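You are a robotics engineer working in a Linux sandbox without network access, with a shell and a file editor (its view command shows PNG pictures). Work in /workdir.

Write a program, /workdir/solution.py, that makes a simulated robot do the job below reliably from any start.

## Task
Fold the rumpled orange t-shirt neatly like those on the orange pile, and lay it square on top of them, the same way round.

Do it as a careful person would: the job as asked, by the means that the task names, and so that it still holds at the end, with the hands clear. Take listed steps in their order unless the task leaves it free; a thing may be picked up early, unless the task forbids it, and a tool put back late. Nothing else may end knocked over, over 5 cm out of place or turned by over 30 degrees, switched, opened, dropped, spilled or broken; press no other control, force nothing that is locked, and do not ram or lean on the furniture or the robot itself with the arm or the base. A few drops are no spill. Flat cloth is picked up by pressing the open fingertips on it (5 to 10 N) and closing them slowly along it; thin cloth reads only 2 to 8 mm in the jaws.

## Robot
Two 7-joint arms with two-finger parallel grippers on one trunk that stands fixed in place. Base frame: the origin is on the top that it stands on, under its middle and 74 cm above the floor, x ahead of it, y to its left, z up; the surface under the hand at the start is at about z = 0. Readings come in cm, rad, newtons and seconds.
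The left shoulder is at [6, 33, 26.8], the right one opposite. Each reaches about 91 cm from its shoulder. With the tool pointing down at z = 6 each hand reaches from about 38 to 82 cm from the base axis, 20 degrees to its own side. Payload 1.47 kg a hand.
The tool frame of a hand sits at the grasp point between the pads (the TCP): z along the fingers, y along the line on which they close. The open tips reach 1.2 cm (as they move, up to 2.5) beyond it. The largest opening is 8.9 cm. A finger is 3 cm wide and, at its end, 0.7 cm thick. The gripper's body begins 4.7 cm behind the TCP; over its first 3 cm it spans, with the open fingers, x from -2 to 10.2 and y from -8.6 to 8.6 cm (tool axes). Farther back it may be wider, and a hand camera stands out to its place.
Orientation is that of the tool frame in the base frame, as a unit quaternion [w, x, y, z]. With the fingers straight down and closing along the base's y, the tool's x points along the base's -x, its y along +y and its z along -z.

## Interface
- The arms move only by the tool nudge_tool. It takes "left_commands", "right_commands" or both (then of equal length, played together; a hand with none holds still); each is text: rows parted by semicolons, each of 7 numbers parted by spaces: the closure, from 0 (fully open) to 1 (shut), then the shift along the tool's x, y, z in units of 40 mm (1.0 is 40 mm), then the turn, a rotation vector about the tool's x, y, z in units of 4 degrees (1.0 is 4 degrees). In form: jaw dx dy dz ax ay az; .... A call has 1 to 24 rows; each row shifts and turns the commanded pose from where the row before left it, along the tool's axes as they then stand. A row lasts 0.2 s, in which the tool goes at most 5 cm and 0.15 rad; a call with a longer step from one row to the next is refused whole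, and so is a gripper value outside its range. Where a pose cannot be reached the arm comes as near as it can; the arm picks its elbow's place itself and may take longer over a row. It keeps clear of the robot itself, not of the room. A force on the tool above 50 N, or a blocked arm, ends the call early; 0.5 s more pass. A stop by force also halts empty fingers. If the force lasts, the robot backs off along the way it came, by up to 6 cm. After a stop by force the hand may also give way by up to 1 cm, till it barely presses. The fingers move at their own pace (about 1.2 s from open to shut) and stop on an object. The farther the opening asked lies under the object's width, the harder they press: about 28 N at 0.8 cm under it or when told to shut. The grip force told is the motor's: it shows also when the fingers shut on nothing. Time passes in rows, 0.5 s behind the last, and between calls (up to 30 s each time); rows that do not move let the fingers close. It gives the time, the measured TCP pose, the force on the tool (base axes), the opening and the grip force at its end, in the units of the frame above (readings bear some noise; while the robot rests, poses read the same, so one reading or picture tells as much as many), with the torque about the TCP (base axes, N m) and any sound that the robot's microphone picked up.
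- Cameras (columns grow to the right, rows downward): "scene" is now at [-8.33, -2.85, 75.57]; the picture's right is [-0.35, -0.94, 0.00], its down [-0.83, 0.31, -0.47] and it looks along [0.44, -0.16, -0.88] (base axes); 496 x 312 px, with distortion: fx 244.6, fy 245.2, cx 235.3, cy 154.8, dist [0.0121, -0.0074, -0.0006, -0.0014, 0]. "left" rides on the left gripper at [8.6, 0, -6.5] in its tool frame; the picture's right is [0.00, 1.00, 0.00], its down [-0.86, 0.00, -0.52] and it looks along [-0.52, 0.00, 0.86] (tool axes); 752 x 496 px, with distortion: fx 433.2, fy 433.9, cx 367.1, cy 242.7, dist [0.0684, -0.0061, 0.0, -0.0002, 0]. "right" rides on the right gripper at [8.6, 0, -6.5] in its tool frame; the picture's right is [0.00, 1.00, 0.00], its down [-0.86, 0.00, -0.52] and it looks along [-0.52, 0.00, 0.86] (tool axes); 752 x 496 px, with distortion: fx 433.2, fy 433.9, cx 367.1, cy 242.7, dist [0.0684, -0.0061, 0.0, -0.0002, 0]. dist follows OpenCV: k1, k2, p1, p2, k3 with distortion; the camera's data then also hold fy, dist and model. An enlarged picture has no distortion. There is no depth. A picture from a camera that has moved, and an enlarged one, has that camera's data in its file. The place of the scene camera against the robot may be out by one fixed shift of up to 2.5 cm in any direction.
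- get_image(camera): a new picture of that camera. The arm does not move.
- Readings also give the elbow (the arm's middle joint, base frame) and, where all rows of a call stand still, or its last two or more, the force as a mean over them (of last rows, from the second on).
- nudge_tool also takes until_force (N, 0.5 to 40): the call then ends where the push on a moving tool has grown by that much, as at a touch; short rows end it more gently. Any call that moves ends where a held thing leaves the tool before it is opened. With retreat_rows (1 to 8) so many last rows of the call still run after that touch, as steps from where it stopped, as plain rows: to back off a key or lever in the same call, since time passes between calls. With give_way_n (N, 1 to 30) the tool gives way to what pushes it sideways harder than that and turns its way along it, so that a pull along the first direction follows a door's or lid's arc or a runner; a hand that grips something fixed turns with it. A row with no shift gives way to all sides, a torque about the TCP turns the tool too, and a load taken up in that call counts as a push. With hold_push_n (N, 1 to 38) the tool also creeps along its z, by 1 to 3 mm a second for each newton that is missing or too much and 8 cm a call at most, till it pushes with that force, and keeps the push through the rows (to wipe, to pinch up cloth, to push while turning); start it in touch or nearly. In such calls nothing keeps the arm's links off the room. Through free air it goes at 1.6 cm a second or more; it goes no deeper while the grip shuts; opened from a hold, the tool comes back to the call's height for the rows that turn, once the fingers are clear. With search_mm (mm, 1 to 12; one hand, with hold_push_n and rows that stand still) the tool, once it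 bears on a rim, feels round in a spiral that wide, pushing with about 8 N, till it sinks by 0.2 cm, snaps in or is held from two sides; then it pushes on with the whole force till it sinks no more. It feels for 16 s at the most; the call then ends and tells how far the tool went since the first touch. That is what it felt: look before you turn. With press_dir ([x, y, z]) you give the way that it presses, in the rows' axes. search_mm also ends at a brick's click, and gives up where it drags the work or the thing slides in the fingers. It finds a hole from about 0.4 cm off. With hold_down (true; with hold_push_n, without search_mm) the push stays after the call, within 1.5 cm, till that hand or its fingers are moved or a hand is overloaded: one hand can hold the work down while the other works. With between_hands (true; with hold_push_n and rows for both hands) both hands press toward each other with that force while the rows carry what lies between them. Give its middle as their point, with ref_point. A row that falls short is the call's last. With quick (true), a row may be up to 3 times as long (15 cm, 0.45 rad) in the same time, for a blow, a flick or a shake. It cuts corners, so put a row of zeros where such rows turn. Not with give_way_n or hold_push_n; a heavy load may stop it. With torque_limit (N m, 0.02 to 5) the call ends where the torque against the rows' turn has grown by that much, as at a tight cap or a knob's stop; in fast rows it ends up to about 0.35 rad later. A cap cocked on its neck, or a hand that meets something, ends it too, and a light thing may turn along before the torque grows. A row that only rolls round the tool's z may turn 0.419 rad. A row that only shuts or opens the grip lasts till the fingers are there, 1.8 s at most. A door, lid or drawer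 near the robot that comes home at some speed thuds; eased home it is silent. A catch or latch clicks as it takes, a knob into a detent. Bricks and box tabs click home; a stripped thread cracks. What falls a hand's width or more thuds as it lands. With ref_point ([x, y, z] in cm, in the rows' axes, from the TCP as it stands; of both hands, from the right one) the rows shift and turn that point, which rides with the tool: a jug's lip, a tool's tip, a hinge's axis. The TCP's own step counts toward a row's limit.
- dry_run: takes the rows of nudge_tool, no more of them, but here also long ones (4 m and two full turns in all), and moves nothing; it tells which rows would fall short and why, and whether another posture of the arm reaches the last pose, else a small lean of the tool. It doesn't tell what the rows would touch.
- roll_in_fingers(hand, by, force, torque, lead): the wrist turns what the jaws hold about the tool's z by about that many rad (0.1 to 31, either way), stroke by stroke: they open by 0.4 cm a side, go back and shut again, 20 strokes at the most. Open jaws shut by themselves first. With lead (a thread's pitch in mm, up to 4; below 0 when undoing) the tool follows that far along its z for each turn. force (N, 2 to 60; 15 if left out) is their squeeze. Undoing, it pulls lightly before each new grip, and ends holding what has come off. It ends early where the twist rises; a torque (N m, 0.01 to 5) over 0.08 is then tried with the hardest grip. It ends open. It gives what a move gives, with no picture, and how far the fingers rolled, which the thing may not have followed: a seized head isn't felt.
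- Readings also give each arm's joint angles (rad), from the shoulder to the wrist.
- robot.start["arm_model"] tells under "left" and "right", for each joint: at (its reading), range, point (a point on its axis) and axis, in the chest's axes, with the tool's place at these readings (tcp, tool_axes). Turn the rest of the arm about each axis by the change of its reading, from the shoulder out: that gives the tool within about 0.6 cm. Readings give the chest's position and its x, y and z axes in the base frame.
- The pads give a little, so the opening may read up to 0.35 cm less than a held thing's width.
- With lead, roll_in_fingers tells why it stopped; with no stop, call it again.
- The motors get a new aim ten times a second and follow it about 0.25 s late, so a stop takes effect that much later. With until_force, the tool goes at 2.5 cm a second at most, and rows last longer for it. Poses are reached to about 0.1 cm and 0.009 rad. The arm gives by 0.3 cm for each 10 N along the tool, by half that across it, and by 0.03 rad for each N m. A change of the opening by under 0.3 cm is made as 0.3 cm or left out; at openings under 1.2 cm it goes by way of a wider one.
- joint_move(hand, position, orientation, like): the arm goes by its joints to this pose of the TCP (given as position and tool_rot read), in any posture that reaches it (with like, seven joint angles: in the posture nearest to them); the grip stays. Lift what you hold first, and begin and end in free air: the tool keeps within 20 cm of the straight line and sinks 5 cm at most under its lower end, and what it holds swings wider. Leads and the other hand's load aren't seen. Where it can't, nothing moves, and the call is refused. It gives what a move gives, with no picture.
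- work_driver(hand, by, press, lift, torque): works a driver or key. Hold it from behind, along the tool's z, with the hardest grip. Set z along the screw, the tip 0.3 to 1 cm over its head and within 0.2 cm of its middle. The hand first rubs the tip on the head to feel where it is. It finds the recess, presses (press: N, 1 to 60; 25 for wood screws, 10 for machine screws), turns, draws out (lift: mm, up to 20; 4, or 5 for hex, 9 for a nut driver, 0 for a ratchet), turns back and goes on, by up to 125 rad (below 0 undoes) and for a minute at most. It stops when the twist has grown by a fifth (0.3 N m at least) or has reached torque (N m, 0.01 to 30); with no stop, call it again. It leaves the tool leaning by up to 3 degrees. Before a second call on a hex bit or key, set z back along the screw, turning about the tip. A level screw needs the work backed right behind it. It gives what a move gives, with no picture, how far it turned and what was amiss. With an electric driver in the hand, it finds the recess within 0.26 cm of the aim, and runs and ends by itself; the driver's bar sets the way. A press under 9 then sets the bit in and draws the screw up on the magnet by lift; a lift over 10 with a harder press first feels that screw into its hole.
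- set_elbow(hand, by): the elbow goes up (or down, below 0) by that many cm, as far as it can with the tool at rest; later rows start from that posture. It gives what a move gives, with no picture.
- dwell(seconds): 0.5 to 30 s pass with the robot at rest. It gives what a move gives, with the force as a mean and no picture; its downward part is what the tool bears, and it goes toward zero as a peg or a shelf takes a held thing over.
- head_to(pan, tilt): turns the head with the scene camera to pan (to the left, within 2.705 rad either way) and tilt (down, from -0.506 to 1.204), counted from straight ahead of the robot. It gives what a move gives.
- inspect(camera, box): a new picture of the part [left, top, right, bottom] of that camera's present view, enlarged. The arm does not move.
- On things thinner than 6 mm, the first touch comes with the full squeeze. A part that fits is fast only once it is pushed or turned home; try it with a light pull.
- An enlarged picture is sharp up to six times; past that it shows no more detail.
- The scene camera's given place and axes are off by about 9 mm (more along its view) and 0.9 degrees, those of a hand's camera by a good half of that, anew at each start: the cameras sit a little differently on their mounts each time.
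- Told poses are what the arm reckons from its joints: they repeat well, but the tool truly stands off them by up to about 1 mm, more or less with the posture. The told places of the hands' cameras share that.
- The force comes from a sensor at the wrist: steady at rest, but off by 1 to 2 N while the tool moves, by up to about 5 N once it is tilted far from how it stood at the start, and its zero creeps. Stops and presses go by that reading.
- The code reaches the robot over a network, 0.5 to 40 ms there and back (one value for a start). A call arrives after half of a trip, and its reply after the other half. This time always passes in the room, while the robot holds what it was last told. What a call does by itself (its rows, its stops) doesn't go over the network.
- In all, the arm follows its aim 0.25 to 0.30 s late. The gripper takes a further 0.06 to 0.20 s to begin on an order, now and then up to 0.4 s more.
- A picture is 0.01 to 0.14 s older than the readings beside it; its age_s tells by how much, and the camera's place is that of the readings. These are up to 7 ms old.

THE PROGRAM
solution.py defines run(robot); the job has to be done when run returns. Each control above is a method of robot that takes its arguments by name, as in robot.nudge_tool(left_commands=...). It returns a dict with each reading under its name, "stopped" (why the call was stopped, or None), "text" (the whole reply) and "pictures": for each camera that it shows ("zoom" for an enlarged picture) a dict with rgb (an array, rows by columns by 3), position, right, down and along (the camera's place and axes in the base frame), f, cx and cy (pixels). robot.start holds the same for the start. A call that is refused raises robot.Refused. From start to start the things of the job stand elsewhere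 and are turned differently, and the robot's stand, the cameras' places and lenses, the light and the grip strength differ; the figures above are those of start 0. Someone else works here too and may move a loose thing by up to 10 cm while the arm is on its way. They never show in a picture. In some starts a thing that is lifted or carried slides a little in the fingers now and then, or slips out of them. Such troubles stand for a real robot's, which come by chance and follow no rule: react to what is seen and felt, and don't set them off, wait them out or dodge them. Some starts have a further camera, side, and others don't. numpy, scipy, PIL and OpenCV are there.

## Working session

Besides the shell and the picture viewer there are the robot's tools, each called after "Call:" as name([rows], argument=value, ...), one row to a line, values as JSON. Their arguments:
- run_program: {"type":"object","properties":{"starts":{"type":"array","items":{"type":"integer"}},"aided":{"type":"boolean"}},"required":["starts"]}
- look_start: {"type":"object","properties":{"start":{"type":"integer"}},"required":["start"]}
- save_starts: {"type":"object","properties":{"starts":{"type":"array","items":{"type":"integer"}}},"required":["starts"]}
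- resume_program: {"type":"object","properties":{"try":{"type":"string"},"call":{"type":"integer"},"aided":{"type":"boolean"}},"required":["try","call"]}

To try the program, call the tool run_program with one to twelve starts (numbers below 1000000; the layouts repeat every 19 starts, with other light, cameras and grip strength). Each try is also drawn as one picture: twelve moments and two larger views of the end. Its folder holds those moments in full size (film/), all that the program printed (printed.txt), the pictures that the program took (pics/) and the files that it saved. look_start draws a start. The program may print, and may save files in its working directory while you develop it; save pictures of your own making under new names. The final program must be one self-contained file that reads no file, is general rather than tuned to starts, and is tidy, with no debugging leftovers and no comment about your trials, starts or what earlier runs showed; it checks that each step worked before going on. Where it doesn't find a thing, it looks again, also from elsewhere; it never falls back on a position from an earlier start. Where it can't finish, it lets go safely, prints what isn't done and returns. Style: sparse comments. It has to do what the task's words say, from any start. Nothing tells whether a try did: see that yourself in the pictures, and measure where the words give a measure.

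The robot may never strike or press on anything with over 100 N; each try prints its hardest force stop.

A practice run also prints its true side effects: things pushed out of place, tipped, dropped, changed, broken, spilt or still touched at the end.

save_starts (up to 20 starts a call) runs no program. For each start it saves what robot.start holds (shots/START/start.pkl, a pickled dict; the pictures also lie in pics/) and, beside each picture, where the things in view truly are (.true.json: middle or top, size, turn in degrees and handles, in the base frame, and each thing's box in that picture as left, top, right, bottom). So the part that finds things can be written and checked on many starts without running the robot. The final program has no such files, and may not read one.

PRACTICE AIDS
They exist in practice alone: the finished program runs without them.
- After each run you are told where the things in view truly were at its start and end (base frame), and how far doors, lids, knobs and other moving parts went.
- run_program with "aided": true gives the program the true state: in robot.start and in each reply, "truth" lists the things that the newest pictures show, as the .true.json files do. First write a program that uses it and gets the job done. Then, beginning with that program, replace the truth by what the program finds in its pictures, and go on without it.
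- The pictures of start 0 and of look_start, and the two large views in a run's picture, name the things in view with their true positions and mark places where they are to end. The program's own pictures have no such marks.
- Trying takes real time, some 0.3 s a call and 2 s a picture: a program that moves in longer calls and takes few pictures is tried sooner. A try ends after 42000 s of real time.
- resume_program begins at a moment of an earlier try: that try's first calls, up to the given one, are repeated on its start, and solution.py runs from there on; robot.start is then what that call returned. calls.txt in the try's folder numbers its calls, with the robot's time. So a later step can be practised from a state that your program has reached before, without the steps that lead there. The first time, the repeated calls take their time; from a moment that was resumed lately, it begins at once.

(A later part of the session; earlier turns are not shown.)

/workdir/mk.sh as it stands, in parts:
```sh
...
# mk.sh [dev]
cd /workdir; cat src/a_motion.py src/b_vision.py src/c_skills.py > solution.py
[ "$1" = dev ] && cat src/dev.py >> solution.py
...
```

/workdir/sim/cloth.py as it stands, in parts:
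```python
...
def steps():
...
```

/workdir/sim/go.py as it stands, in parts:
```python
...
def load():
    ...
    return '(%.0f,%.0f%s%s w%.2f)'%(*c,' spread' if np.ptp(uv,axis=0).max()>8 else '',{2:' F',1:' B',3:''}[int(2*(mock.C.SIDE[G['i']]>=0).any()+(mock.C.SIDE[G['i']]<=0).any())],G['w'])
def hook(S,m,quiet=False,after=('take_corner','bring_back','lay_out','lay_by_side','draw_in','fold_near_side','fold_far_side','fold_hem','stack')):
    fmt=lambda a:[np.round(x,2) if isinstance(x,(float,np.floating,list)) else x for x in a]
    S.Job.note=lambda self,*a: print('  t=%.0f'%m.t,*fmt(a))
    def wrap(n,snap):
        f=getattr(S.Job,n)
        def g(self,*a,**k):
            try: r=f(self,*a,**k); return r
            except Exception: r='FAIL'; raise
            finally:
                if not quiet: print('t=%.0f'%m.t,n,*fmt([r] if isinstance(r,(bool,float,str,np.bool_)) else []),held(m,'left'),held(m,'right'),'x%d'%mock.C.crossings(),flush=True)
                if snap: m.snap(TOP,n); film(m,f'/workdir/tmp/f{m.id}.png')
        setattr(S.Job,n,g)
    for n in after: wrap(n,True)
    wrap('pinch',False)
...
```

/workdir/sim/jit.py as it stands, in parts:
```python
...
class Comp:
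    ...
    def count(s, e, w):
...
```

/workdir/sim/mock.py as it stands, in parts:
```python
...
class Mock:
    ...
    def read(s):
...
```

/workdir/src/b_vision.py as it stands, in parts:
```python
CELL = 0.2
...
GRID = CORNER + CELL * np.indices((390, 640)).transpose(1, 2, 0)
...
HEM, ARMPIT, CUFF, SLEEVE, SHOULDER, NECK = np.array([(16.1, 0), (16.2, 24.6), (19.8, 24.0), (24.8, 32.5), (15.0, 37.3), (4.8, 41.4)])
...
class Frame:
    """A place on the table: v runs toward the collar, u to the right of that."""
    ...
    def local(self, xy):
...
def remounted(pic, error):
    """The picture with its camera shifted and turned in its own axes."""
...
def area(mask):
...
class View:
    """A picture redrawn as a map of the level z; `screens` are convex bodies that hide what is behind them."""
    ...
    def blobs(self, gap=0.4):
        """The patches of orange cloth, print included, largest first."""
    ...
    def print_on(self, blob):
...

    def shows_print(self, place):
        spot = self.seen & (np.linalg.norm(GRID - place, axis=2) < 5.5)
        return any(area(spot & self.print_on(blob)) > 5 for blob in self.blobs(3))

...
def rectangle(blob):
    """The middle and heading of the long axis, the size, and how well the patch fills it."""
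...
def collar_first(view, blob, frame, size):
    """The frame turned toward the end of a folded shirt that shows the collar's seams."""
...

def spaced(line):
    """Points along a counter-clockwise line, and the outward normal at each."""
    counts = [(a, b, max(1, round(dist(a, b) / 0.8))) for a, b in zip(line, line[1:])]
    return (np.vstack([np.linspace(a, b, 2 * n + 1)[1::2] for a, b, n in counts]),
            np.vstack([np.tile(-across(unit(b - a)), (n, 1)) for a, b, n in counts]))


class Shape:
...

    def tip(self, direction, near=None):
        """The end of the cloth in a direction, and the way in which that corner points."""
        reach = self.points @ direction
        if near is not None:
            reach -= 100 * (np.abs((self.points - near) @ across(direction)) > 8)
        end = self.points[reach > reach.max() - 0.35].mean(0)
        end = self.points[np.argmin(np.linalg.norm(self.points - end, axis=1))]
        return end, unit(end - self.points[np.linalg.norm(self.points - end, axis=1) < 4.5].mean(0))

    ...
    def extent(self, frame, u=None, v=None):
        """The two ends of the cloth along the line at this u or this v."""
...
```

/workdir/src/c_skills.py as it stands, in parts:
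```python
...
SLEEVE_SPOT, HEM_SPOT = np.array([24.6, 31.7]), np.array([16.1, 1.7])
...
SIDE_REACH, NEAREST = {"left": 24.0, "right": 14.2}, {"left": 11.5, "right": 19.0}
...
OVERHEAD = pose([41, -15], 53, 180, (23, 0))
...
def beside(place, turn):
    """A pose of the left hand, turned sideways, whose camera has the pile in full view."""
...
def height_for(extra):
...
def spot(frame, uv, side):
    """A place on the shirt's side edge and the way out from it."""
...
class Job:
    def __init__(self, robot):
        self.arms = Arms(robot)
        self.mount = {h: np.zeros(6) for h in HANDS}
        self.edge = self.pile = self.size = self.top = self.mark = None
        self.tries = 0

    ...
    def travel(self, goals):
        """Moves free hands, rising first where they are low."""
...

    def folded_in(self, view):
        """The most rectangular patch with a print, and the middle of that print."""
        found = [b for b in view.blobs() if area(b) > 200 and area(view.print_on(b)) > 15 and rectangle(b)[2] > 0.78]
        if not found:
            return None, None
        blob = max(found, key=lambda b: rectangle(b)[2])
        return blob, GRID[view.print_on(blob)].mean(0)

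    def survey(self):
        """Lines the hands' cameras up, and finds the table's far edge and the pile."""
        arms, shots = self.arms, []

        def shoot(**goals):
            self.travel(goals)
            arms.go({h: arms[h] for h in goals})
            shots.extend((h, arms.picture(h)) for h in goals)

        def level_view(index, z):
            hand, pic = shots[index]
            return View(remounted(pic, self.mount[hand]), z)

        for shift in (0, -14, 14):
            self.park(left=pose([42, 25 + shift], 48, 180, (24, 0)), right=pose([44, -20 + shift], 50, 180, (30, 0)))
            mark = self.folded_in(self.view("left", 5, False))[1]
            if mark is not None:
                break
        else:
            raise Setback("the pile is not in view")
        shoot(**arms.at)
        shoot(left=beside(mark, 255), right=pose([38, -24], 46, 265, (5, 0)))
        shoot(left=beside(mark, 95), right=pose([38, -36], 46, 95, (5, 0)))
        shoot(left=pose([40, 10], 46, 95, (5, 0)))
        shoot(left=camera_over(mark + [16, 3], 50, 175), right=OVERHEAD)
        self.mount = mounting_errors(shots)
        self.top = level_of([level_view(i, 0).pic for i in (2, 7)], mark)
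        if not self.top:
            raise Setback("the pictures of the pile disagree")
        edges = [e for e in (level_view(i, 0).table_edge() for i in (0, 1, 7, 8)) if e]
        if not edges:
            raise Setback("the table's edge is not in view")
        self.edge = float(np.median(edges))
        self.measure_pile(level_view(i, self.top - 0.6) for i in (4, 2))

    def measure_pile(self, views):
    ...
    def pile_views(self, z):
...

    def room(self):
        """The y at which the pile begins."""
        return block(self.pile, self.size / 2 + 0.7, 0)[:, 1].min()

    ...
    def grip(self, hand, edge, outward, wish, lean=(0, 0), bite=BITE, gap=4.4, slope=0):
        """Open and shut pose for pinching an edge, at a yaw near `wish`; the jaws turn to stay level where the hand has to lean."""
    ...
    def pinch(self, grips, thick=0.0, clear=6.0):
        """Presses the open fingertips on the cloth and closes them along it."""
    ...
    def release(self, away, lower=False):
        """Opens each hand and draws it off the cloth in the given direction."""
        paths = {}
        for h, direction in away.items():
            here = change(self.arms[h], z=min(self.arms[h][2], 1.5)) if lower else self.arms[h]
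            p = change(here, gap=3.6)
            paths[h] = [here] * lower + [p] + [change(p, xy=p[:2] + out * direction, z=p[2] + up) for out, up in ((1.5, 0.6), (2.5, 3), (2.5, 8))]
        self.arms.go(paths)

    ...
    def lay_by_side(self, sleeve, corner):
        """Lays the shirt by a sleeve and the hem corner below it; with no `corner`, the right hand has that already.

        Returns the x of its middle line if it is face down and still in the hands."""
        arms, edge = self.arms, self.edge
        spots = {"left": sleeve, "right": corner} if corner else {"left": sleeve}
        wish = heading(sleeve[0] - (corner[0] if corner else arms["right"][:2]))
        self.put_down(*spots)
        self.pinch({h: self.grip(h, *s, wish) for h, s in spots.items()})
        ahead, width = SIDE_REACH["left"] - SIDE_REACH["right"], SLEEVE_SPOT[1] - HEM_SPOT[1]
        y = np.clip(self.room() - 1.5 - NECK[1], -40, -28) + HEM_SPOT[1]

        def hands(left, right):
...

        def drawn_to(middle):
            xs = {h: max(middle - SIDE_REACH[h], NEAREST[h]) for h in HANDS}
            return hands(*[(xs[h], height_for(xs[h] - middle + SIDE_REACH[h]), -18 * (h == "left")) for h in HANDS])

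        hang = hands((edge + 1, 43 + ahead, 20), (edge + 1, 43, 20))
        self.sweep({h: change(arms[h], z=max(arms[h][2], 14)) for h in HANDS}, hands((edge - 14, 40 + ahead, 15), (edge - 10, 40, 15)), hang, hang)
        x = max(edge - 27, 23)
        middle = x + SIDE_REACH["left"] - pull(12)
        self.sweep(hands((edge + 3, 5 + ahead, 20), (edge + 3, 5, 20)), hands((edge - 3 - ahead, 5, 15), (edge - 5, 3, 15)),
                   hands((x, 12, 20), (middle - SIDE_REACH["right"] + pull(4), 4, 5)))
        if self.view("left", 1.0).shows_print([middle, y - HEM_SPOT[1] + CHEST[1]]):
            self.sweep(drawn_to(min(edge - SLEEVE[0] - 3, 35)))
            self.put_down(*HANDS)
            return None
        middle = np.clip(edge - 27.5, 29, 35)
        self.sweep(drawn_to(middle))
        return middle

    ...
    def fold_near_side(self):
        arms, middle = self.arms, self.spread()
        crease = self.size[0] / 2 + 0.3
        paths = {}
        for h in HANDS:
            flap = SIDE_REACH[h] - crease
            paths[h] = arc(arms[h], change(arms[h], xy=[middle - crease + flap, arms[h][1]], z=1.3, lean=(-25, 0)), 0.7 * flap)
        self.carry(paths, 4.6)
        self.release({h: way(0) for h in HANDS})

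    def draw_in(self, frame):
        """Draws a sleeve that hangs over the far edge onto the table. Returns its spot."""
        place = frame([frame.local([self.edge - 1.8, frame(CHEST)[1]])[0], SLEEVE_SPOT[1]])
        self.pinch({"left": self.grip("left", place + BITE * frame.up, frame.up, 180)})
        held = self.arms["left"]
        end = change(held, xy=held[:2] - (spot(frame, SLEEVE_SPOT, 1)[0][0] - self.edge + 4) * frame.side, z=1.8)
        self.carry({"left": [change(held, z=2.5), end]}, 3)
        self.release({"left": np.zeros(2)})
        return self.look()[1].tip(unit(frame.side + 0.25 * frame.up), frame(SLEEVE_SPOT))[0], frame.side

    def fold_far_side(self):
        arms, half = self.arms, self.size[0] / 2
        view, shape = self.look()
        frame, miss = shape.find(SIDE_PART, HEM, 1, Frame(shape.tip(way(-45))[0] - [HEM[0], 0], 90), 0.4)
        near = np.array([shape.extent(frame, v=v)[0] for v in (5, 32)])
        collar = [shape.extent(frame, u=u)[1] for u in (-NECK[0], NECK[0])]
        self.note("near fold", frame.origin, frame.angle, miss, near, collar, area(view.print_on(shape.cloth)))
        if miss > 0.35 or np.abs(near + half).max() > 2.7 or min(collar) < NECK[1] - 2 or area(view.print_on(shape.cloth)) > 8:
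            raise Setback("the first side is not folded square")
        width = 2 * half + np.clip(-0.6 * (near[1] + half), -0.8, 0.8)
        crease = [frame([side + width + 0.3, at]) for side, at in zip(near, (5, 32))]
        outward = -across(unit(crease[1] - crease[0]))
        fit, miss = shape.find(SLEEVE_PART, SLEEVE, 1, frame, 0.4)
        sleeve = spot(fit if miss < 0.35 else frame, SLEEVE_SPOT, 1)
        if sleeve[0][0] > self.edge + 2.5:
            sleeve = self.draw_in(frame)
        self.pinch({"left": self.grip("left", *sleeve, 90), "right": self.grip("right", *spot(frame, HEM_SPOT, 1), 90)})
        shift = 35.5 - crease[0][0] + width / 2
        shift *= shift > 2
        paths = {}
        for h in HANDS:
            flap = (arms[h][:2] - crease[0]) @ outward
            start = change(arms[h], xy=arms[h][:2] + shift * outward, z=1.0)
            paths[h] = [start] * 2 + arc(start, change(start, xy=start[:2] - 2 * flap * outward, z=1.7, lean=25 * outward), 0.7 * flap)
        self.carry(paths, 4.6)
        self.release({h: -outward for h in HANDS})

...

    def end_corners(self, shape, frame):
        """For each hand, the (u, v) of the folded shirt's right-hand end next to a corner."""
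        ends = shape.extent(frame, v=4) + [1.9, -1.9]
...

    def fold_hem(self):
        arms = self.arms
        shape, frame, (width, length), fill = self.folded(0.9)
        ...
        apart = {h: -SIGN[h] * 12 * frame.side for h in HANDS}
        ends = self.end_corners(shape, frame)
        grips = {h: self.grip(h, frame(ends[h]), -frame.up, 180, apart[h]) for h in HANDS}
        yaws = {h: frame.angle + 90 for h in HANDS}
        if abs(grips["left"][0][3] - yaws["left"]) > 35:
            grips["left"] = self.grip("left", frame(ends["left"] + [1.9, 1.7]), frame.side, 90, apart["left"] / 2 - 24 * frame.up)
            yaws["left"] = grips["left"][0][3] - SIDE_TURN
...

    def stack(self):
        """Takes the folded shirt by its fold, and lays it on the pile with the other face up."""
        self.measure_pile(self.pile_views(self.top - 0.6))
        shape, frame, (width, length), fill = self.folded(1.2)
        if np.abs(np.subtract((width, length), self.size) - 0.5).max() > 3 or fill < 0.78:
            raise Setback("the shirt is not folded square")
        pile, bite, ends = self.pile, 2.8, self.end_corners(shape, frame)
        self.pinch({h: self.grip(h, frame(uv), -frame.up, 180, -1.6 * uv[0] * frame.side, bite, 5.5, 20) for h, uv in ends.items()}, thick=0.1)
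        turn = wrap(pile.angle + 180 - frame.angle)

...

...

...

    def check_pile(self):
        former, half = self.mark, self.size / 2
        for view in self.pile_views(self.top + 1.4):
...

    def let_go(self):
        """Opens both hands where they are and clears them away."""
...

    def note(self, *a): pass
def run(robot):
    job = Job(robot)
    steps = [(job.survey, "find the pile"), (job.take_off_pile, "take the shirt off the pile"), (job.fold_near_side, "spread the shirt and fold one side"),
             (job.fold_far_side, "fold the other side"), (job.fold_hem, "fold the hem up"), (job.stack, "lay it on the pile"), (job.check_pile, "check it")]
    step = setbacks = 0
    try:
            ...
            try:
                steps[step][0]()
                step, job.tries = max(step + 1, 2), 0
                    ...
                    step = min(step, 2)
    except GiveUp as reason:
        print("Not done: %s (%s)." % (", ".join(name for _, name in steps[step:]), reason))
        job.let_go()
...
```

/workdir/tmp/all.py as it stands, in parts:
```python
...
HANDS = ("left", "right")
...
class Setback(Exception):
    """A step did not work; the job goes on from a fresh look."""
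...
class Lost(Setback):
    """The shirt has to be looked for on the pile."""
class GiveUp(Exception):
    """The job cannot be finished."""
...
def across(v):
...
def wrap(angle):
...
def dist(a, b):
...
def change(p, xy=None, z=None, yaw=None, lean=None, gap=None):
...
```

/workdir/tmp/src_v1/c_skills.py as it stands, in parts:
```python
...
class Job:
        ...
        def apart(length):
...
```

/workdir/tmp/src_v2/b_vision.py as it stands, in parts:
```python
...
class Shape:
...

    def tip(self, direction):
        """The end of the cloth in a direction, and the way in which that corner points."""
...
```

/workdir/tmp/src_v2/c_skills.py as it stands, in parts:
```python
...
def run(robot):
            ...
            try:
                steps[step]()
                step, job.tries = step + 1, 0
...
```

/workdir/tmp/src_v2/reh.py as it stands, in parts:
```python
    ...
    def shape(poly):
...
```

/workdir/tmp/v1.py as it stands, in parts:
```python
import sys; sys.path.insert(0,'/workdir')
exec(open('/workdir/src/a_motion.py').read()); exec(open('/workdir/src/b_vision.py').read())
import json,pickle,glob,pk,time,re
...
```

View /workdir/tmp/f14.png

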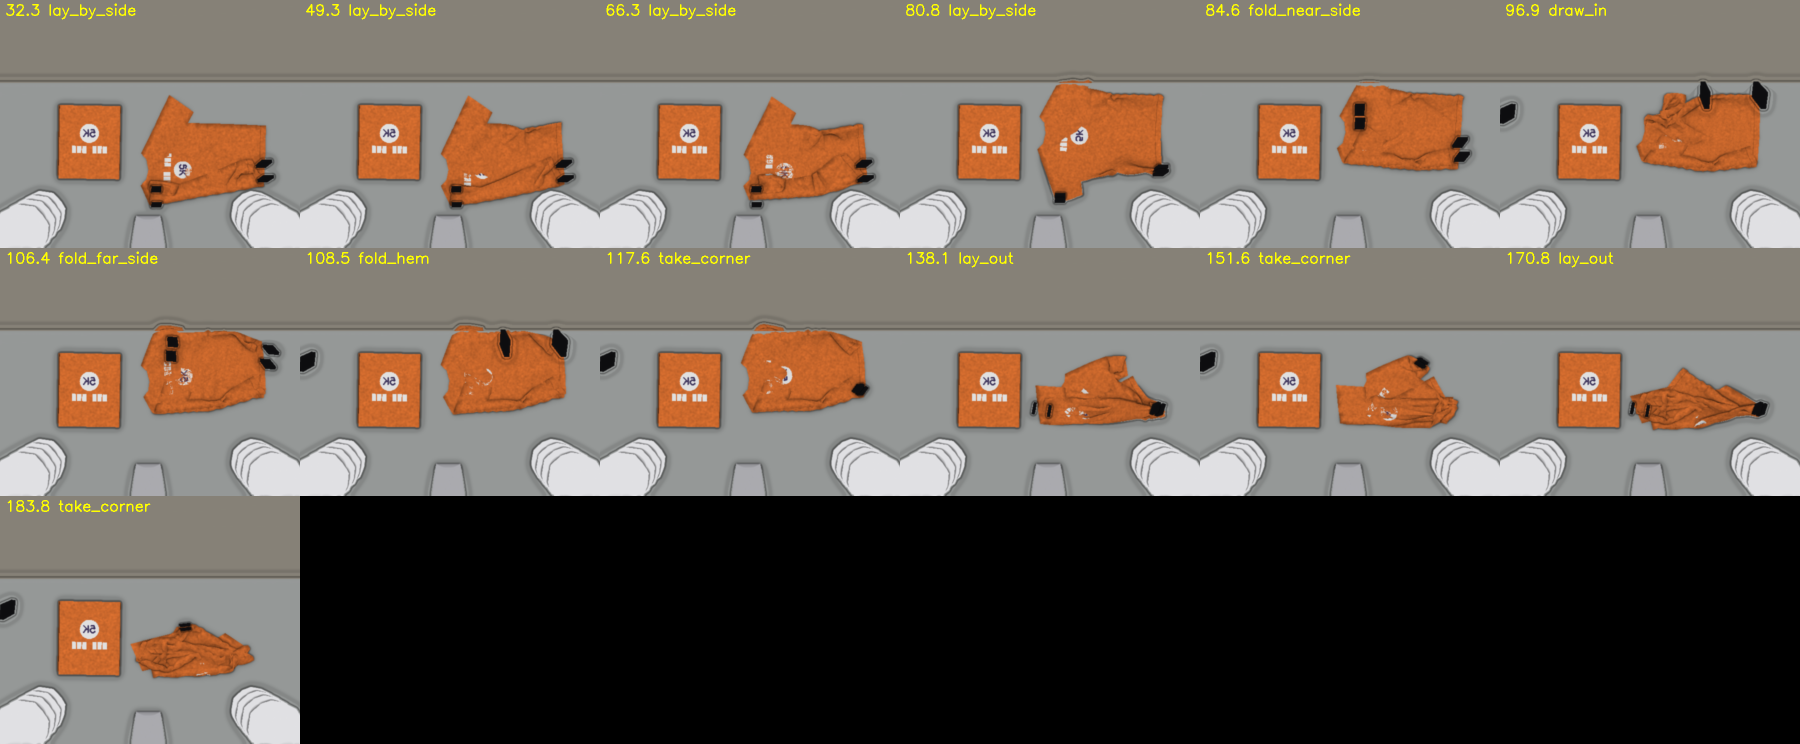

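```bash
cd /workdir; python3 - <<'E'
p='src/c_skills.py'; s=open(p).read()
def between(a,b,new):
    global s
    i=s.index(a); j=s.index(b,i); s=s[:i]+new+s[j:]
def rep(a,b):
    global s
    assert s.count(a)==1,(a,s.count(a)); s=s.replace(a,b)
rep('''        if sleeve[0][0] > self.edge + 2.5:
            sleeve = self.draw_in(frame)
        self.pinch({"left": self.grip("left", *sleeve, 90), "right": self.grip("right", *spot(frame, HEM_SPOT, 1), 90)})
''','''        taken = self.draw_in(frame) if sleeve[0][0] > self.edge + 2.5 else sleeve
        self.pinch({"left": self.grip("left", *taken, 90), "right": self.grip("right", *spot(frame, HEM_SPOT, 1), 90)})
        held = {"left": arms["left"][:2] + sleeve[0] - taken[0], "right": arms["right"][:2]}
''')
rep('''            flap = (arms[h][:2] - crease[0]) @ outward
            start = change(arms[h], xy=arms[h][:2] + shift * outward, z=1.0)''','''            flap = (held[h] - crease[0]) @ outward
            start = change(arms[h], xy=held[h] + shift * outward, z=1.0)''')
between('    def folded_in(self, view):','    def survey(self):','')
rep('''            mark = self.folded_in(self.view("left", 5, False))[1]
            if mark is not None:
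                break
''','''            view = self.view("left", 5, False)
            blob = view.folded_shirt()
            if blob is not None:
                mark = GRID[view.print_on(blob)].mean(0)
                break
''')
between('        self.measure_pile(level_view(i','    def room(self):','''        for view in (level_view(i, self.top - 0.6) for i in (4, 2)):
            blob = view.folded_shirt()
            if blob is not None:
                frame, self.size, _ = rectangle(blob)
                self.pile = collar_first(view, blob, frame, self.size)
                self.emblem = self.pile.local(GRID[view.print_on(blob)])
                return
        raise Setback("the pile is not in view")

    def top_shirt(self, z):
        """The frame and the patch of the shirt on top of the pile, found by its print."""
        for turn in (95, 255):
            self.travel({"left": beside(self.pile.origin, turn), "right": change(OVERHEAD, xy=[42, -28])})
            view = self.view("left", z, False)
            for blob in view.blobs():
                frame, match = locate(view.print_on(blob), self.emblem, self.pile.angle)
                self.note("print", self.pile.local(frame.origin), wrap(frame.angle - self.pile.angle), match)
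                if match > 0.55:
                    return frame, blob
        return None, None

''')
rep("self.top = self.mark = None","self.top = self.emblem = None")
rep('''        self.measure_pile(self.pile_views(self.top - 0.6))
''','''        self.pile = self.top_shirt(self.top - 0.6)[0] or self.pile
''')
between('        former, half = self.mark','    def let_go(self):','''        frame, blob = self.top_shirt(self.top + 1.6)
        if not frame:
            raise Lost("the shirt's front does not show on the pile")
        jutting = np.percentile(np.abs(self.pile.local(GRID[blob])), 99.8, axis=0) - self.size / 2
        self.note("on pile", jutting, rectangle(blob)[1:])
        if dist(frame.origin, self.pile.origin) > 4 or abs(wrap(frame.angle - self.pile.angle)) > 12 or jutting.max() > 2.8:
            raise Lost("the shirt does not lie square on the pile")

''')
between('    steps = [(job.survey','    step = setbacks','''    steps = [job.survey, job.take_off_pile, job.fold_near_side, job.fold_far_side, job.fold_hem, job.stack, job.check_pile]
''')
rep("steps[step][0]()","steps[step]()")
rep('''        print("Not done: %s (%s)." % (", ".join(name for _, name in steps[step:]), reason))''',
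    '''        print("The shirt is not %s: %s." % ("laid square on the pile" if step > 4 else "folded and not on the pile", reason))''')
open(p,'w').write(s)

p='src/b_vision.py'; s=open(p).read()
rep('''    def shows_print(self, place):''','''    def folded_shirt(self):
        """The most rectangular patch with a print on it."""
        found = [b for b in self.blobs() if area(b) > 200 and area(self.print_on(b)) > 15 and rectangle(b)[2] > 0.78]
        return max(found, key=lambda b: rectangle(b)[2], default=None)

    def shows_print(self, place):''')
rep('''def spaced(line):''','''def locate(mask, points, angle):
    """The frame, turned little from this angle, that lays the (u, v) points best on the mask, and the share that hit it."""
    field, fits = cv2.GaussianBlur(mask.astype(np.float32), (0, 0), 1), []
    for turned in angle + np.arange(-30, 31, 1.5):
        stencil = np.zeros((161, 161), np.float32)
        np.add.at(stencil, tuple((Frame((0, 0), turned)(points) / CELL + 80).round().astype(int).clip(0, 160).T), 1 / len(points))
        hits = cv2.filter2D(field, -1, stencil, borderType=cv2.BORDER_CONSTANT)
        fits.append((hits.max(), turned, np.unravel_index(hits.argmax(), hits.shape)))
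    share, turned, cell = max(fits)
    return Frame(GRID[cell], turned), share


def spaced(line):''')
open(p,'w').write(s)
E
cat > tmp/w4.py <<'E'
import sys,time; sys.path.insert(0,'/workdir')
from lib import *
for r in sorted(glob.glob('/workdir/runs/011_*')):
    F=sorted(glob.glob(r+'/v*.pkl')); j=pickle.load(open(F[-1],'rb'))['job']
    sv=[f for f in F if 'survey' in f]; d=pickle.load(open(sv[5],'rb')); 
    v=View(remounted(d['pic'],j['mount'][d['hand']]),j['top']-0.6); b=v.folded_shirt(); fr,size,_=rectangle(b); P=collar_first(v,b,fr,size); em=P.local(GRID[v.print_on(b)])
    print(r[-11:],d['hand'],P.origin,round(P.angle),size,len(em)*.04,em.mean(0))
    for f in F:
        d=pickle.load(open(f,'rb'))
        if d['hand']=='left' and ('stack' in f or 'end' in f):
            v=View(remounted(d['pic'],j['mount']['left']),j['top']+(1.6 if 'end' in f else -0.6)); t=time.time()
            for b in v.blobs():
                fr,m=locate(v.print_on(b),em,P.angle); T=[t for t in d['truth'] if t['name']=='folded orange t-shirt' and t['centre'][2]>4.5]
                print('   ',f[-14:],P.local(fr.origin),wrap(fr.angle-P.angle).round(1),'%.2f'%m,np.percentile(np.abs(P.local(GRID[b])),99.8,axis=0)-size/2,T and (T[0]['centre'],T[0]['yaw']),'%.1fs'%(time.time()-t))
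                if m>0.55: break
E
python3 tmp/w4.py
```

```text
/011_start0 left [25.16 16.72] 174 [18.75 22.27] 60.72 [-0.38 -2.15]
    v150_stack.pkl [ 0.5  -0.19] 0.0 0.92 [ 0.28 -0.04] ([25.1, 17.2, 5.2], 84.0) 0.3s
    v162_stack.pkl [ 0.5  -0.19] 0.0 0.92 [ 0.24 -0.02] ([25.1, 17.2, 5.2], 84.0) 0.3s
    v174_stack.pkl [ 0.5  -0.19] 0.0 0.92 [ 0.22 -0.03] ([25.1, 17.2, 5.2], 84.0) 0.3s
    v407_stack.pkl [ 0.9  -0.15] -1.5 0.90 [0.7  0.06] ([25.2, 17.6, 5.2], 82.0) 0.3s
    0/v426_end.pkl [2.01 8.81] 0.0 0.82 [3.02 4.6 ] ([25.3, 17.6, 5.2], 82.0) 0.3s
011_start13 left [32.3 26.2] 166 [18.38 22.41] 67.44 [-0.42 -2.31]
    v263_stack.pkl [-0.02  0.1 ] 0.0 0.92 [-0.05 -0.1 ] ([32.1, 26.1, 5.2], 74.0) 0.3s
    3/v282_end.pkl [0.17 3.44] 0.0 0.92 [1.65 0.97] ([32.2, 26.1, 5.2], 74.0) 0.3s
011_start14 left [28.6 18.3] -180 [18.6 22.4] 64.28 [-0.37 -2.28]
    v150_stack.pkl [-0.1 -0. ] 0.0 0.93 [-0.  -0.2] ([28.4, 18.4, 5.2], 89.0) 0.3s
    4/v169_end.pkl [-0.9  8.6] 3.0 0.87 [2.8 3.2] ([28.5, 18.4, 5.2], 89.0) 0.3s
/011_start2 left [35.35 20.65] -162 [18.47 22.45] 61.4 [-0.4  -2.32]
    v140_stack.pkl [-0.06 -0.03] 0.0 0.93 [-0.   -0.13] ([35.3, 20.6, 5.2], 107.0) 0.3s
    2/v159_end.pkl [1.39 8.76] -1.5 0.79 [2.09 6.07] ([35.7, 20.7, 5.2], 107.0) 0.3s
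/011_start7 left [35.19 19.24] 169 [18.51 22.4 ] 64.16 [-0.4  -2.27]
    v106_stack.pkl [-0.04 -0.02] 0.0 0.94 [-0.04 -0.12] ([35.1, 19.3, 5.2], 77.0) 0.3s
    7/v125_end.pkl [1.29 7.59] -4.5 0.79 [0.98 4.67] ([35.1, 19.3, 5.2], 77.0) 0.3s
/011_start9 left [32.8 28.4] -165 [18.58 22.28] 61.96 [-0.22 -2.25]
    9/v447_end.pkl [0.05 0.19] 0.0 0.85 [-0.54 -0.71] ([32.5, 28.2, 5.2], 105.0) 0.3s
```

```bash
cd /workdir; sed -i 's/if dist(frame.origin, self.pile.origin) > 4 or/if dist(frame.origin, self.pile([0, 1.5])) > 3.8 or/' src/c_skills.py
export SUB='if self.view("left", 1.0).shows_print=>if False and self.view("left", 1.0).shows_print;shape.cloth)) > 20=>shape.cloth)) > 200'
(cd sim; timeout 250 python3 go.py 0 "flat=((29,-43),0,1)" > ../tmp/o7.txt 2>&1 & timeout 250 python3 go.py 14 "flat=((19.5,-38),0,1)" > ../tmp/o14.txt 2>&1; wait); cat tmp/o7.txt tmp/o14.txt | cut -c1-200; python3 -c "
import cv2,numpy as np
a,b=cv2.imread('tmp/f0.png'),cv2.imread('tmp/f14.png'); cv2.imwrite('tmp/m.png',np.vstack([a[:500],b[:500]]))"
```

```text
  t=17 seen [ 1 -1] [-30.5  12.8] [-56.6  21.9] side
t=23 pinch (24,31 w0.34) (15,2 w0.34) x0
t=30 lay_by_side 30.5 (24,31 w0.34) (15,2 w0.34) x139
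t=34 fold_near_side - - x1674
  t=36 near fold [ 29.6 -39.1] 87.94 0.09 [-9.2 -9.1] [40.1 40. ] 4.64
t=43 pinch (-23,32 w0.34) (-15,2 w0.34) x2157
t=47 fold_far_side - - x3082
  t=50 folded [ 33.7 -19.5] 88.09 [21.4 40. ] 0.9
   ! t=56.5 ARMS near         0.9 30 26 [ 39. -34.   7.   2.] [ 34. -38.  10.   3.]
t=57 pinch (-10,2 w0.64) (11,1 w0.51) x3150
t=62 fold_hem - - x8540
  t=64 print [-0. -0.] 0.0 0.89
  t=66 folded [ 33.6 -10.7] 90.0 [22.4 22.2] 0.89
t=72 pinch (-10,18 spread w1.19) (12,18 spread w0.91) x8816
   ! t=73.8 ARMS near         0.3 15 21 [28. 13. 60.  5.] [19. 10. 56.  5.]
   ! t=76.9 ARMS near         -7.9 17 16 [20. 10. 50.  5.] [22. 10. 49.  5.]
t=80 stack - - x4006
   ! t=80.1 ARMS near         -5.7 17 16 [40.  6. 46.  5.] [35.  5. 45.  5.]
  t=82 print [ 0.2 -0.4] 0.0 0.35
  t=85 print [ 0.2 -0.4] 0.0 0.51
  t=85 SETBACK the shirt's front does not show on the pile
t=98 pinch FAIL - - x11043
  t=98 SETBACK a pinch took no cloth
t=110 pinch FAIL - - x11043
  t=110 SETBACK a pinch took no cloth
t=123 pinch FAIL - - x11043
  t=123 SETBACK a pinch took no cloth
The shirt is not folded and not on the pile: a pinch took no cloth.
RESULT 0 {'ok': False, 'edges': [9.5, -6.3, 6.1, 5.0], 'size': [19.5, 30.2], 'neck': [11.6, -0.3], 'over': 8, 'fill': 0.48, 'top': 0.6} t=128 awake=66 real=96
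  t=17 seen [1] [ -1.2 -20.5] side
t=23 pinch (23,31 w0.34) (15,2 w0.34) x0
t=30 lay_by_side 29.0 (23,31 w0.34) (15,2 w0.34) x0
t=34 fold_near_side - - x0
  t=36 near fold [ 27.6 -36.7] 86.63 0.06 [-8.6 -9.3] [40.1 40.2] 0.68
t=41 pinch (-18,33 spread w0.45) - x0
t=46 draw_in - - x0
t=51 pinch (-18,32 spread w0.50) (-14,1 w0.34) x0
t=56 fold_far_side - - x5
  t=58 folded [ 36.6 -16.1] 84.64 [19.9 41.7] 0.78
t=58 fold_hem FAIL - - x5
  t=58 SETBACK the sides are not folded square
  t=59 seen [] corner
t=67 pinch - (11,37 spread w0.36) x15
t=67 take_corner - (11,37 spread w0.36) x15
t=79 pinch (-15,1 w0.34) (11,37 spread w0.36) x0
t=87 lay_out - (11,37 spread w0.36) x3420
  t=89 seen [] corner
t=101 pinch - (-23,31 w0.34) x7242
t=101 take_corner - (-23,31 w0.34) x7242
t=112 pinch (14,2 w0.35) (-23,31 w0.34) x3753
t=120 lay_out - (-23,31 w0.34) x3158
  t=122 seen [] corner
t=134 pinch - (23,31 w0.34) x3992
t=134 take_corner - (23,31 w0.34) x3992
t=145 pinch (-14,1 w0.34) (23,31 w0.34) x3411
t=153 lay_out - (23,31 w0.34) x2599
  t=155 seen [] corner
t=167 pinch - (-23,31 w0.34) x3608
t=167 take_corner - (-23,31 w0.34) x3608
t=177 pinch (14,1 w0.34) (-23,31 w0.34) x4784
t=185 lay_out - (-23,31 w0.34) x3103
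  t=187 seen [] corner
t=199 pinch - (23,31 w0.34) x3437
t=199 take_corner - (23,31 w0.34) x3437
t=209 pinch (-14,1 w0.34) (23,31 w0.34) x4238
t=218 lay_out - (23,31 w0.34) x3246
  t=219 seen [-1] [-21.4  34.8] sleeves
t=225 pinch (-24,31 w0.34) (23,31 w0.34) x3150
t=233 lay_out - (23,31 w0.34) x1981
  t=235 seen [] corner
t=246 pinch - (9,2 w0.36) x3273
t=246 take_corner - (9,2 w0.36) x3273
```

View /workdir/tmp/m.png

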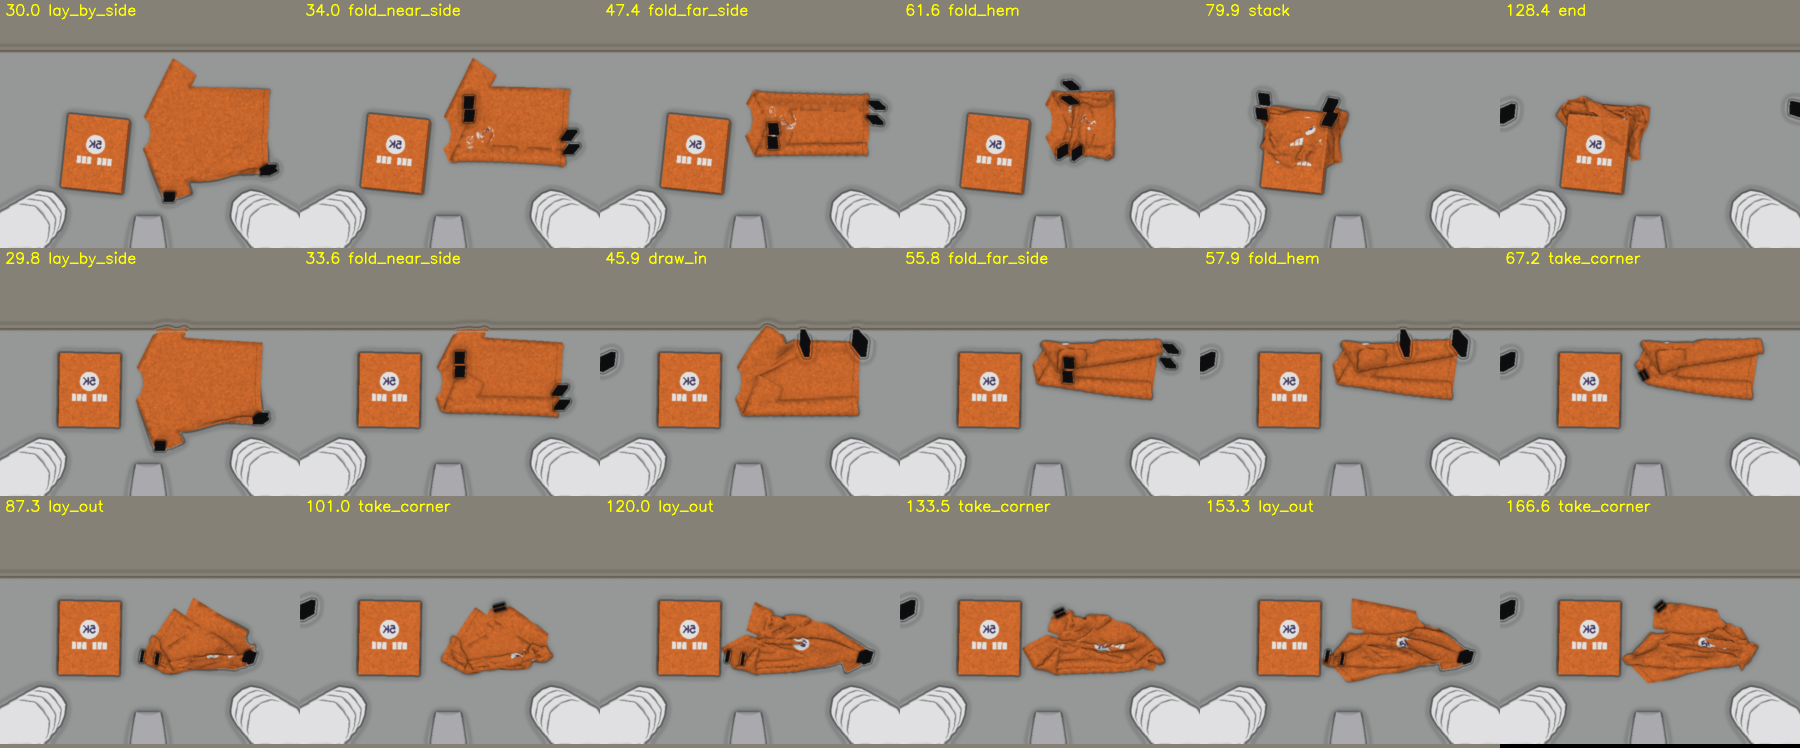

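```bash
cd /workdir; python3 - <<'E'
p='src/c_skills.py'; s=open(p).read()
def between(a,b,new):
    global s
    i=s.index(a); j=s.index(b,i); s=s[:i]+new+s[j:]
def rep(a,b):
    global s
    assert s.count(a)==1,(a,s.count(a)); s=s.replace(a,b)
between('    def draw_in(self, frame):','    def fold_far_side(self):','')
between('        sleeve = spot(fit if miss','        paths = {}','''        self.pinch({"left": self.grip("left", *spot(fit if miss < 0.35 else frame, SLEEVE_SPOT, 1), 90),
                    "right": self.grip("right", *spot(frame, HEM_SPOT, 1), 90)})
        shift = min(35.5, self.edge - 13.5) - crease[0][0] + width / 2
        shift *= shift > 1.5
''')
rep("(held[h] - crease[0]) @ outward","(arms[h][:2] - crease[0]) @ outward")
rep("xy=held[h] + shift * outward","xy=arms[h][:2] + shift * outward")
rep('''        def drawn_to(middle):
            xs = {h: max(middle - SIDE_REACH[h], NEAREST[h]) for h in HANDS}
            return hands(*[(xs[h], height_for(xs[h] - middle + SIDE_REACH[h]), -18 * (h == "left")) for h in HANDS])''',
'''        def drawn_to(middle):
            xs = {h: max(middle[h] - SIDE_REACH[h], NEAREST[h]) for h in HANDS}
            return hands(*[(xs[h], height_for(xs[h] - middle[h] + SIDE_REACH[h]), -18 * (h == "left")) for h in HANDS])''')
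rep("drawn_to(min(edge - SLEEVE[0] - 3, 35))","drawn_to(dict.fromkeys(HANDS, min(edge - SLEEVE[0] - 4, 35)))")
rep("middle = np.clip(edge - 27.5, 29, 35)",'middle = {"left": np.clip(edge - 27.5, 25, 35), "right": np.clip(edge - 27.5, 29, 35)}')
rep("Returns the x of its middle line if","Returns the x of its middle line at each hand, if")
rep("xy=[middle - crease + flap,","xy=[middle[h] - crease + flap,")
between('    def end_corners(self','    def fold_hem','''    def end_corners(self, shape, frame, hands):
        """For the near and the far hand, the (u, v) of the folded shirt's right-hand end next to a corner."""
        return {h: np.array([u, shape.extent(frame, u=u)[0]]) for h, u in zip(hands, shape.extent(frame, v=4) + [1.9, -1.9])}

''')
rep("ends = self.end_corners(shape, frame)\n","ends = self.end_corners(shape, frame, HANDS[::-1])\n")
rep("2.8, self.end_corners(shape, frame)\n","2.8, self.end_corners(shape, frame, HANDS)\n")
rep('90, apart["left"] / 2 - 24 * frame.up)','90, -24 * frame.up, slope=10)')
between('    step = setbacks = 0','    except GiveUp','''    step, setbacks = 0, []
    try:
        while step < len(steps):
            try:
                steps[step]()
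                step, job.tries = max(step + 1, 2), 0
            except (Setback, robot.Refused) as setback:
                job.note("SETBACK", setback)
                setbacks.append(type(setback))
                job.tries = job.tries + 1 if isinstance(setback, Missed) else 0
                if len(setbacks) > (25 if step else 2) or setbacks.count(Lost) > 3:
                    raise GiveUp(setback)
                if isinstance(setback, Lost):
                    step = 1
                elif step == 1 or step > 2 and not 0 < job.tries < 3:
                    step = 2
''')
open(p,'w').write(s)
p='src/b_vision.py'; s=open(p).read()
rep("def tip(self, direction, near=None):","def tip(self, direction):")
rep('''        if near is not None:
            reach -= 100 * (np.abs((self.points - near) @ across(direction)) > 8)
''','')
open(p,'w').write(s)
E
sed -i "s/'draw_in',//" sim/go.py; sed -i 's/ draw_in / /' src/dev.py
export SUB='if self.view("left", 1.0).shows_print=>if False and self.view("left", 1.0).shows_print;shape.cloth)) > 20=>shape.cloth)) > 200'
(cd sim; timeout 150 python3 go.py 17 "flat=((34,-45),0,1)" > ../tmp/o7.txt 2>&1 & timeout 150 python3 go.py 14 "flat=((19.5,-38),0,1)" > ../tmp/o14.txt 2>&1; wait); cat tmp/o7.txt tmp/o14.txt | cut -c1-200; python3 -c "
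import cv2,numpy as np
a,b=cv2.imread('tmp/f17.png'),cv2.imread('tmp/f14.png'); cv2.imwrite('tmp/m.png',np.vstack([a[:500],b[:500]]))"
```

```text
  t=17 seen [ 1 -1] [-37.6  23.6] [-51.8  25.3] side
t=23 pinch (24,31 w0.34) (15,2 w0.34) x0
t=30 lay_by_side (24,31 w0.34) (15,2 w0.34) x26
t=35 fold_near_side - - x36
  t=37 near fold [ 32.5 -41.1] 86.08 0.1 [-8.5 -9.1] [40.  40.4] 0.0
t=42 pinch (-24,32 w0.34) (-15,1 w0.34) x36
t=47 fold_far_side - - x74
  t=49 folded [ 34.8 -21.2] 86.5 [20.7 40.3] 0.91
t=57 pinch (-11,2 w0.67) (10,1 w0.52) x50
   ! t=57.3 ARMS near         0.9 30 26 [ 40. -30.  16.   2.] [ 34. -32.  18.   3.]
t=61 fold_hem - - x1248
  t=63 print [ 0.1 -0. ] 0.0 0.89
  t=65 folded [ 35.8 -11. ] 90.0 [23.6 21.6] 0.86
t=65 stack FAIL - - x6494
  t=65 SETBACK the shirt is not folded square
  t=66 seen [] corner
t=72 pinch - (11,18 spread w0.49) x6642
t=72 take_corner - (11,18 spread w0.49) x6642
t=85 pinch (-23,32 w0.34) (11,18 spread w0.49) x3466
t=94 lay_out - (11,18 spread w0.49) x4534
  t=96 seen [] corner
   ! t=96.6 PRESS right 40
t=108 pinch - (-14,1 w0.34) x12986
t=108 take_corner - (-14,1 w0.34) x12986
t=119 pinch (24,31 w0.34) (-14,1 w0.34) x4468
t=128 lay_out - (-14,1 w0.34) x3431
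  t=130 seen [1] [9.9 4.4] side
t=135 pinch (-23,32 w0.34) (-14,1 w0.34) x3703
t=143 lay_by_side (-23,32 w0.34) (-14,1 w0.34) x690
t=147 fold_near_side - - x2424
  t=149 near fold [ 29.2 -40. ] 84.07 0.45 [-4.  -6.6] [38.2 37.5] 1.92
t=149 fold_far_side FAIL - - x2947
  t=149 SETBACK the first side is not folded square
  t=151 seen [1] [-34.9  14.5] corner
t=159 pinch - (-9,38 w0.40) x3138
t=159 take_corner - (-9,38 w0.40) x3138
  t=17 seen [1] [ -1.2 -20.5] side
t=23 pinch (23,31 w0.34) (15,2 w0.34) x0
t=30 lay_by_side (23,31 w0.34) (15,2 w0.34) x0
t=33 fold_near_side - - x0
  t=35 near fold [ 26.5 -36.2] 91.3 0.1 [-8.6 -9.3] [40.4 40.3] 0.52
t=41 pinch (-18,32 w0.34) (-15,1 w0.34) x0
t=45 fold_far_side - - x0
  t=48 folded [ 32.6 -15.8] 92.53 [20.4 40.1] 0.94
   ! t=54.6 ARMS near         0.9 30 26 [ 39. -31.   8.   2.] [ 34. -34.   9.   3.]
t=55 pinch (-11,2 w0.62) (10,1 w0.59) x4
t=60 fold_hem - - x255
  t=62 print [-0.1 -0. ] 0.0 0.89
  t=64 folded [35.5 -5.9] 96.77 [27.2 22.1] 0.81
t=64 stack FAIL - - x248
  t=64 SETBACK the shirt is not folded square
  t=65 seen [] corner
t=73 pinch - (11,33 spread w0.44) x748
t=73 take_corner - (11,33 spread w0.44) x748
t=85 pinch (-24,31 w0.34) (11,33 spread w0.44) x2921
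t=93 lay_out - (11,33 spread w0.44) x3157
  t=95 seen [] corner
   ! t=96.0 PRESS right 54
   ! t=96.2 PRESS right 42
t=107 pinch - (-14,1 w0.34) x14924
t=107 take_corner - (-14,1 w0.34) x14924
t=117 pinch (22,32 w0.34) (-14,1 w0.34) x6457
t=126 lay_out - (-14,1 w0.34) x3533
  t=128 seen [] corner
t=140 pinch - (-23,32 w0.34) x4664
t=140 take_corner - (-23,32 w0.34) x4664
t=151 pinch (14,1 w0.34) (-23,32 w0.34) x2946
t=159 lay_out - (-23,32 w0.34) x3532
```

```bash
cd /workdir; ls; ls src; wc -l src/*; cat mk.sh
```

```text
__pycache__
cal.py
cr.py
gr.py
kin.py
lg.py
lib.py
lq.py
mk.sh
mock0.py
mont.py
ov.py
pics
pk.py
rec.py
runs
sh.py
shots
sim
solution.py
src
start0
tmp
a_motion.py
b_vision.py
base0.py
base1.py
base2.py
c_skills.py
dev.py
e1.py
e2.py
e3.py
e4.py
e5.py
e6.py
reh.py
  210 src/a_motion.py
  294 src/b_vision.py
   92 src/base0.py
  128 src/base1.py
  153 src/base2.py
  519 src/c_skills.py
   67 src/dev.py
   20 src/e1.py
   36 src/e2.py
   11 src/e3.py
   19 src/e4.py
  144 src/e5.py
  212 src/e6.py
   47 src/reh.py
 1952 total
#!/bin/bash
# mk.sh [dev]
cd /workdir; cat src/a_motion.py src/b_vision.py src/c_skills.py > solution.py
[ "$1" = dev ] && cat src/dev.py >> solution.py
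python3 -m py_compile solution.py && wc -l solution.py
```

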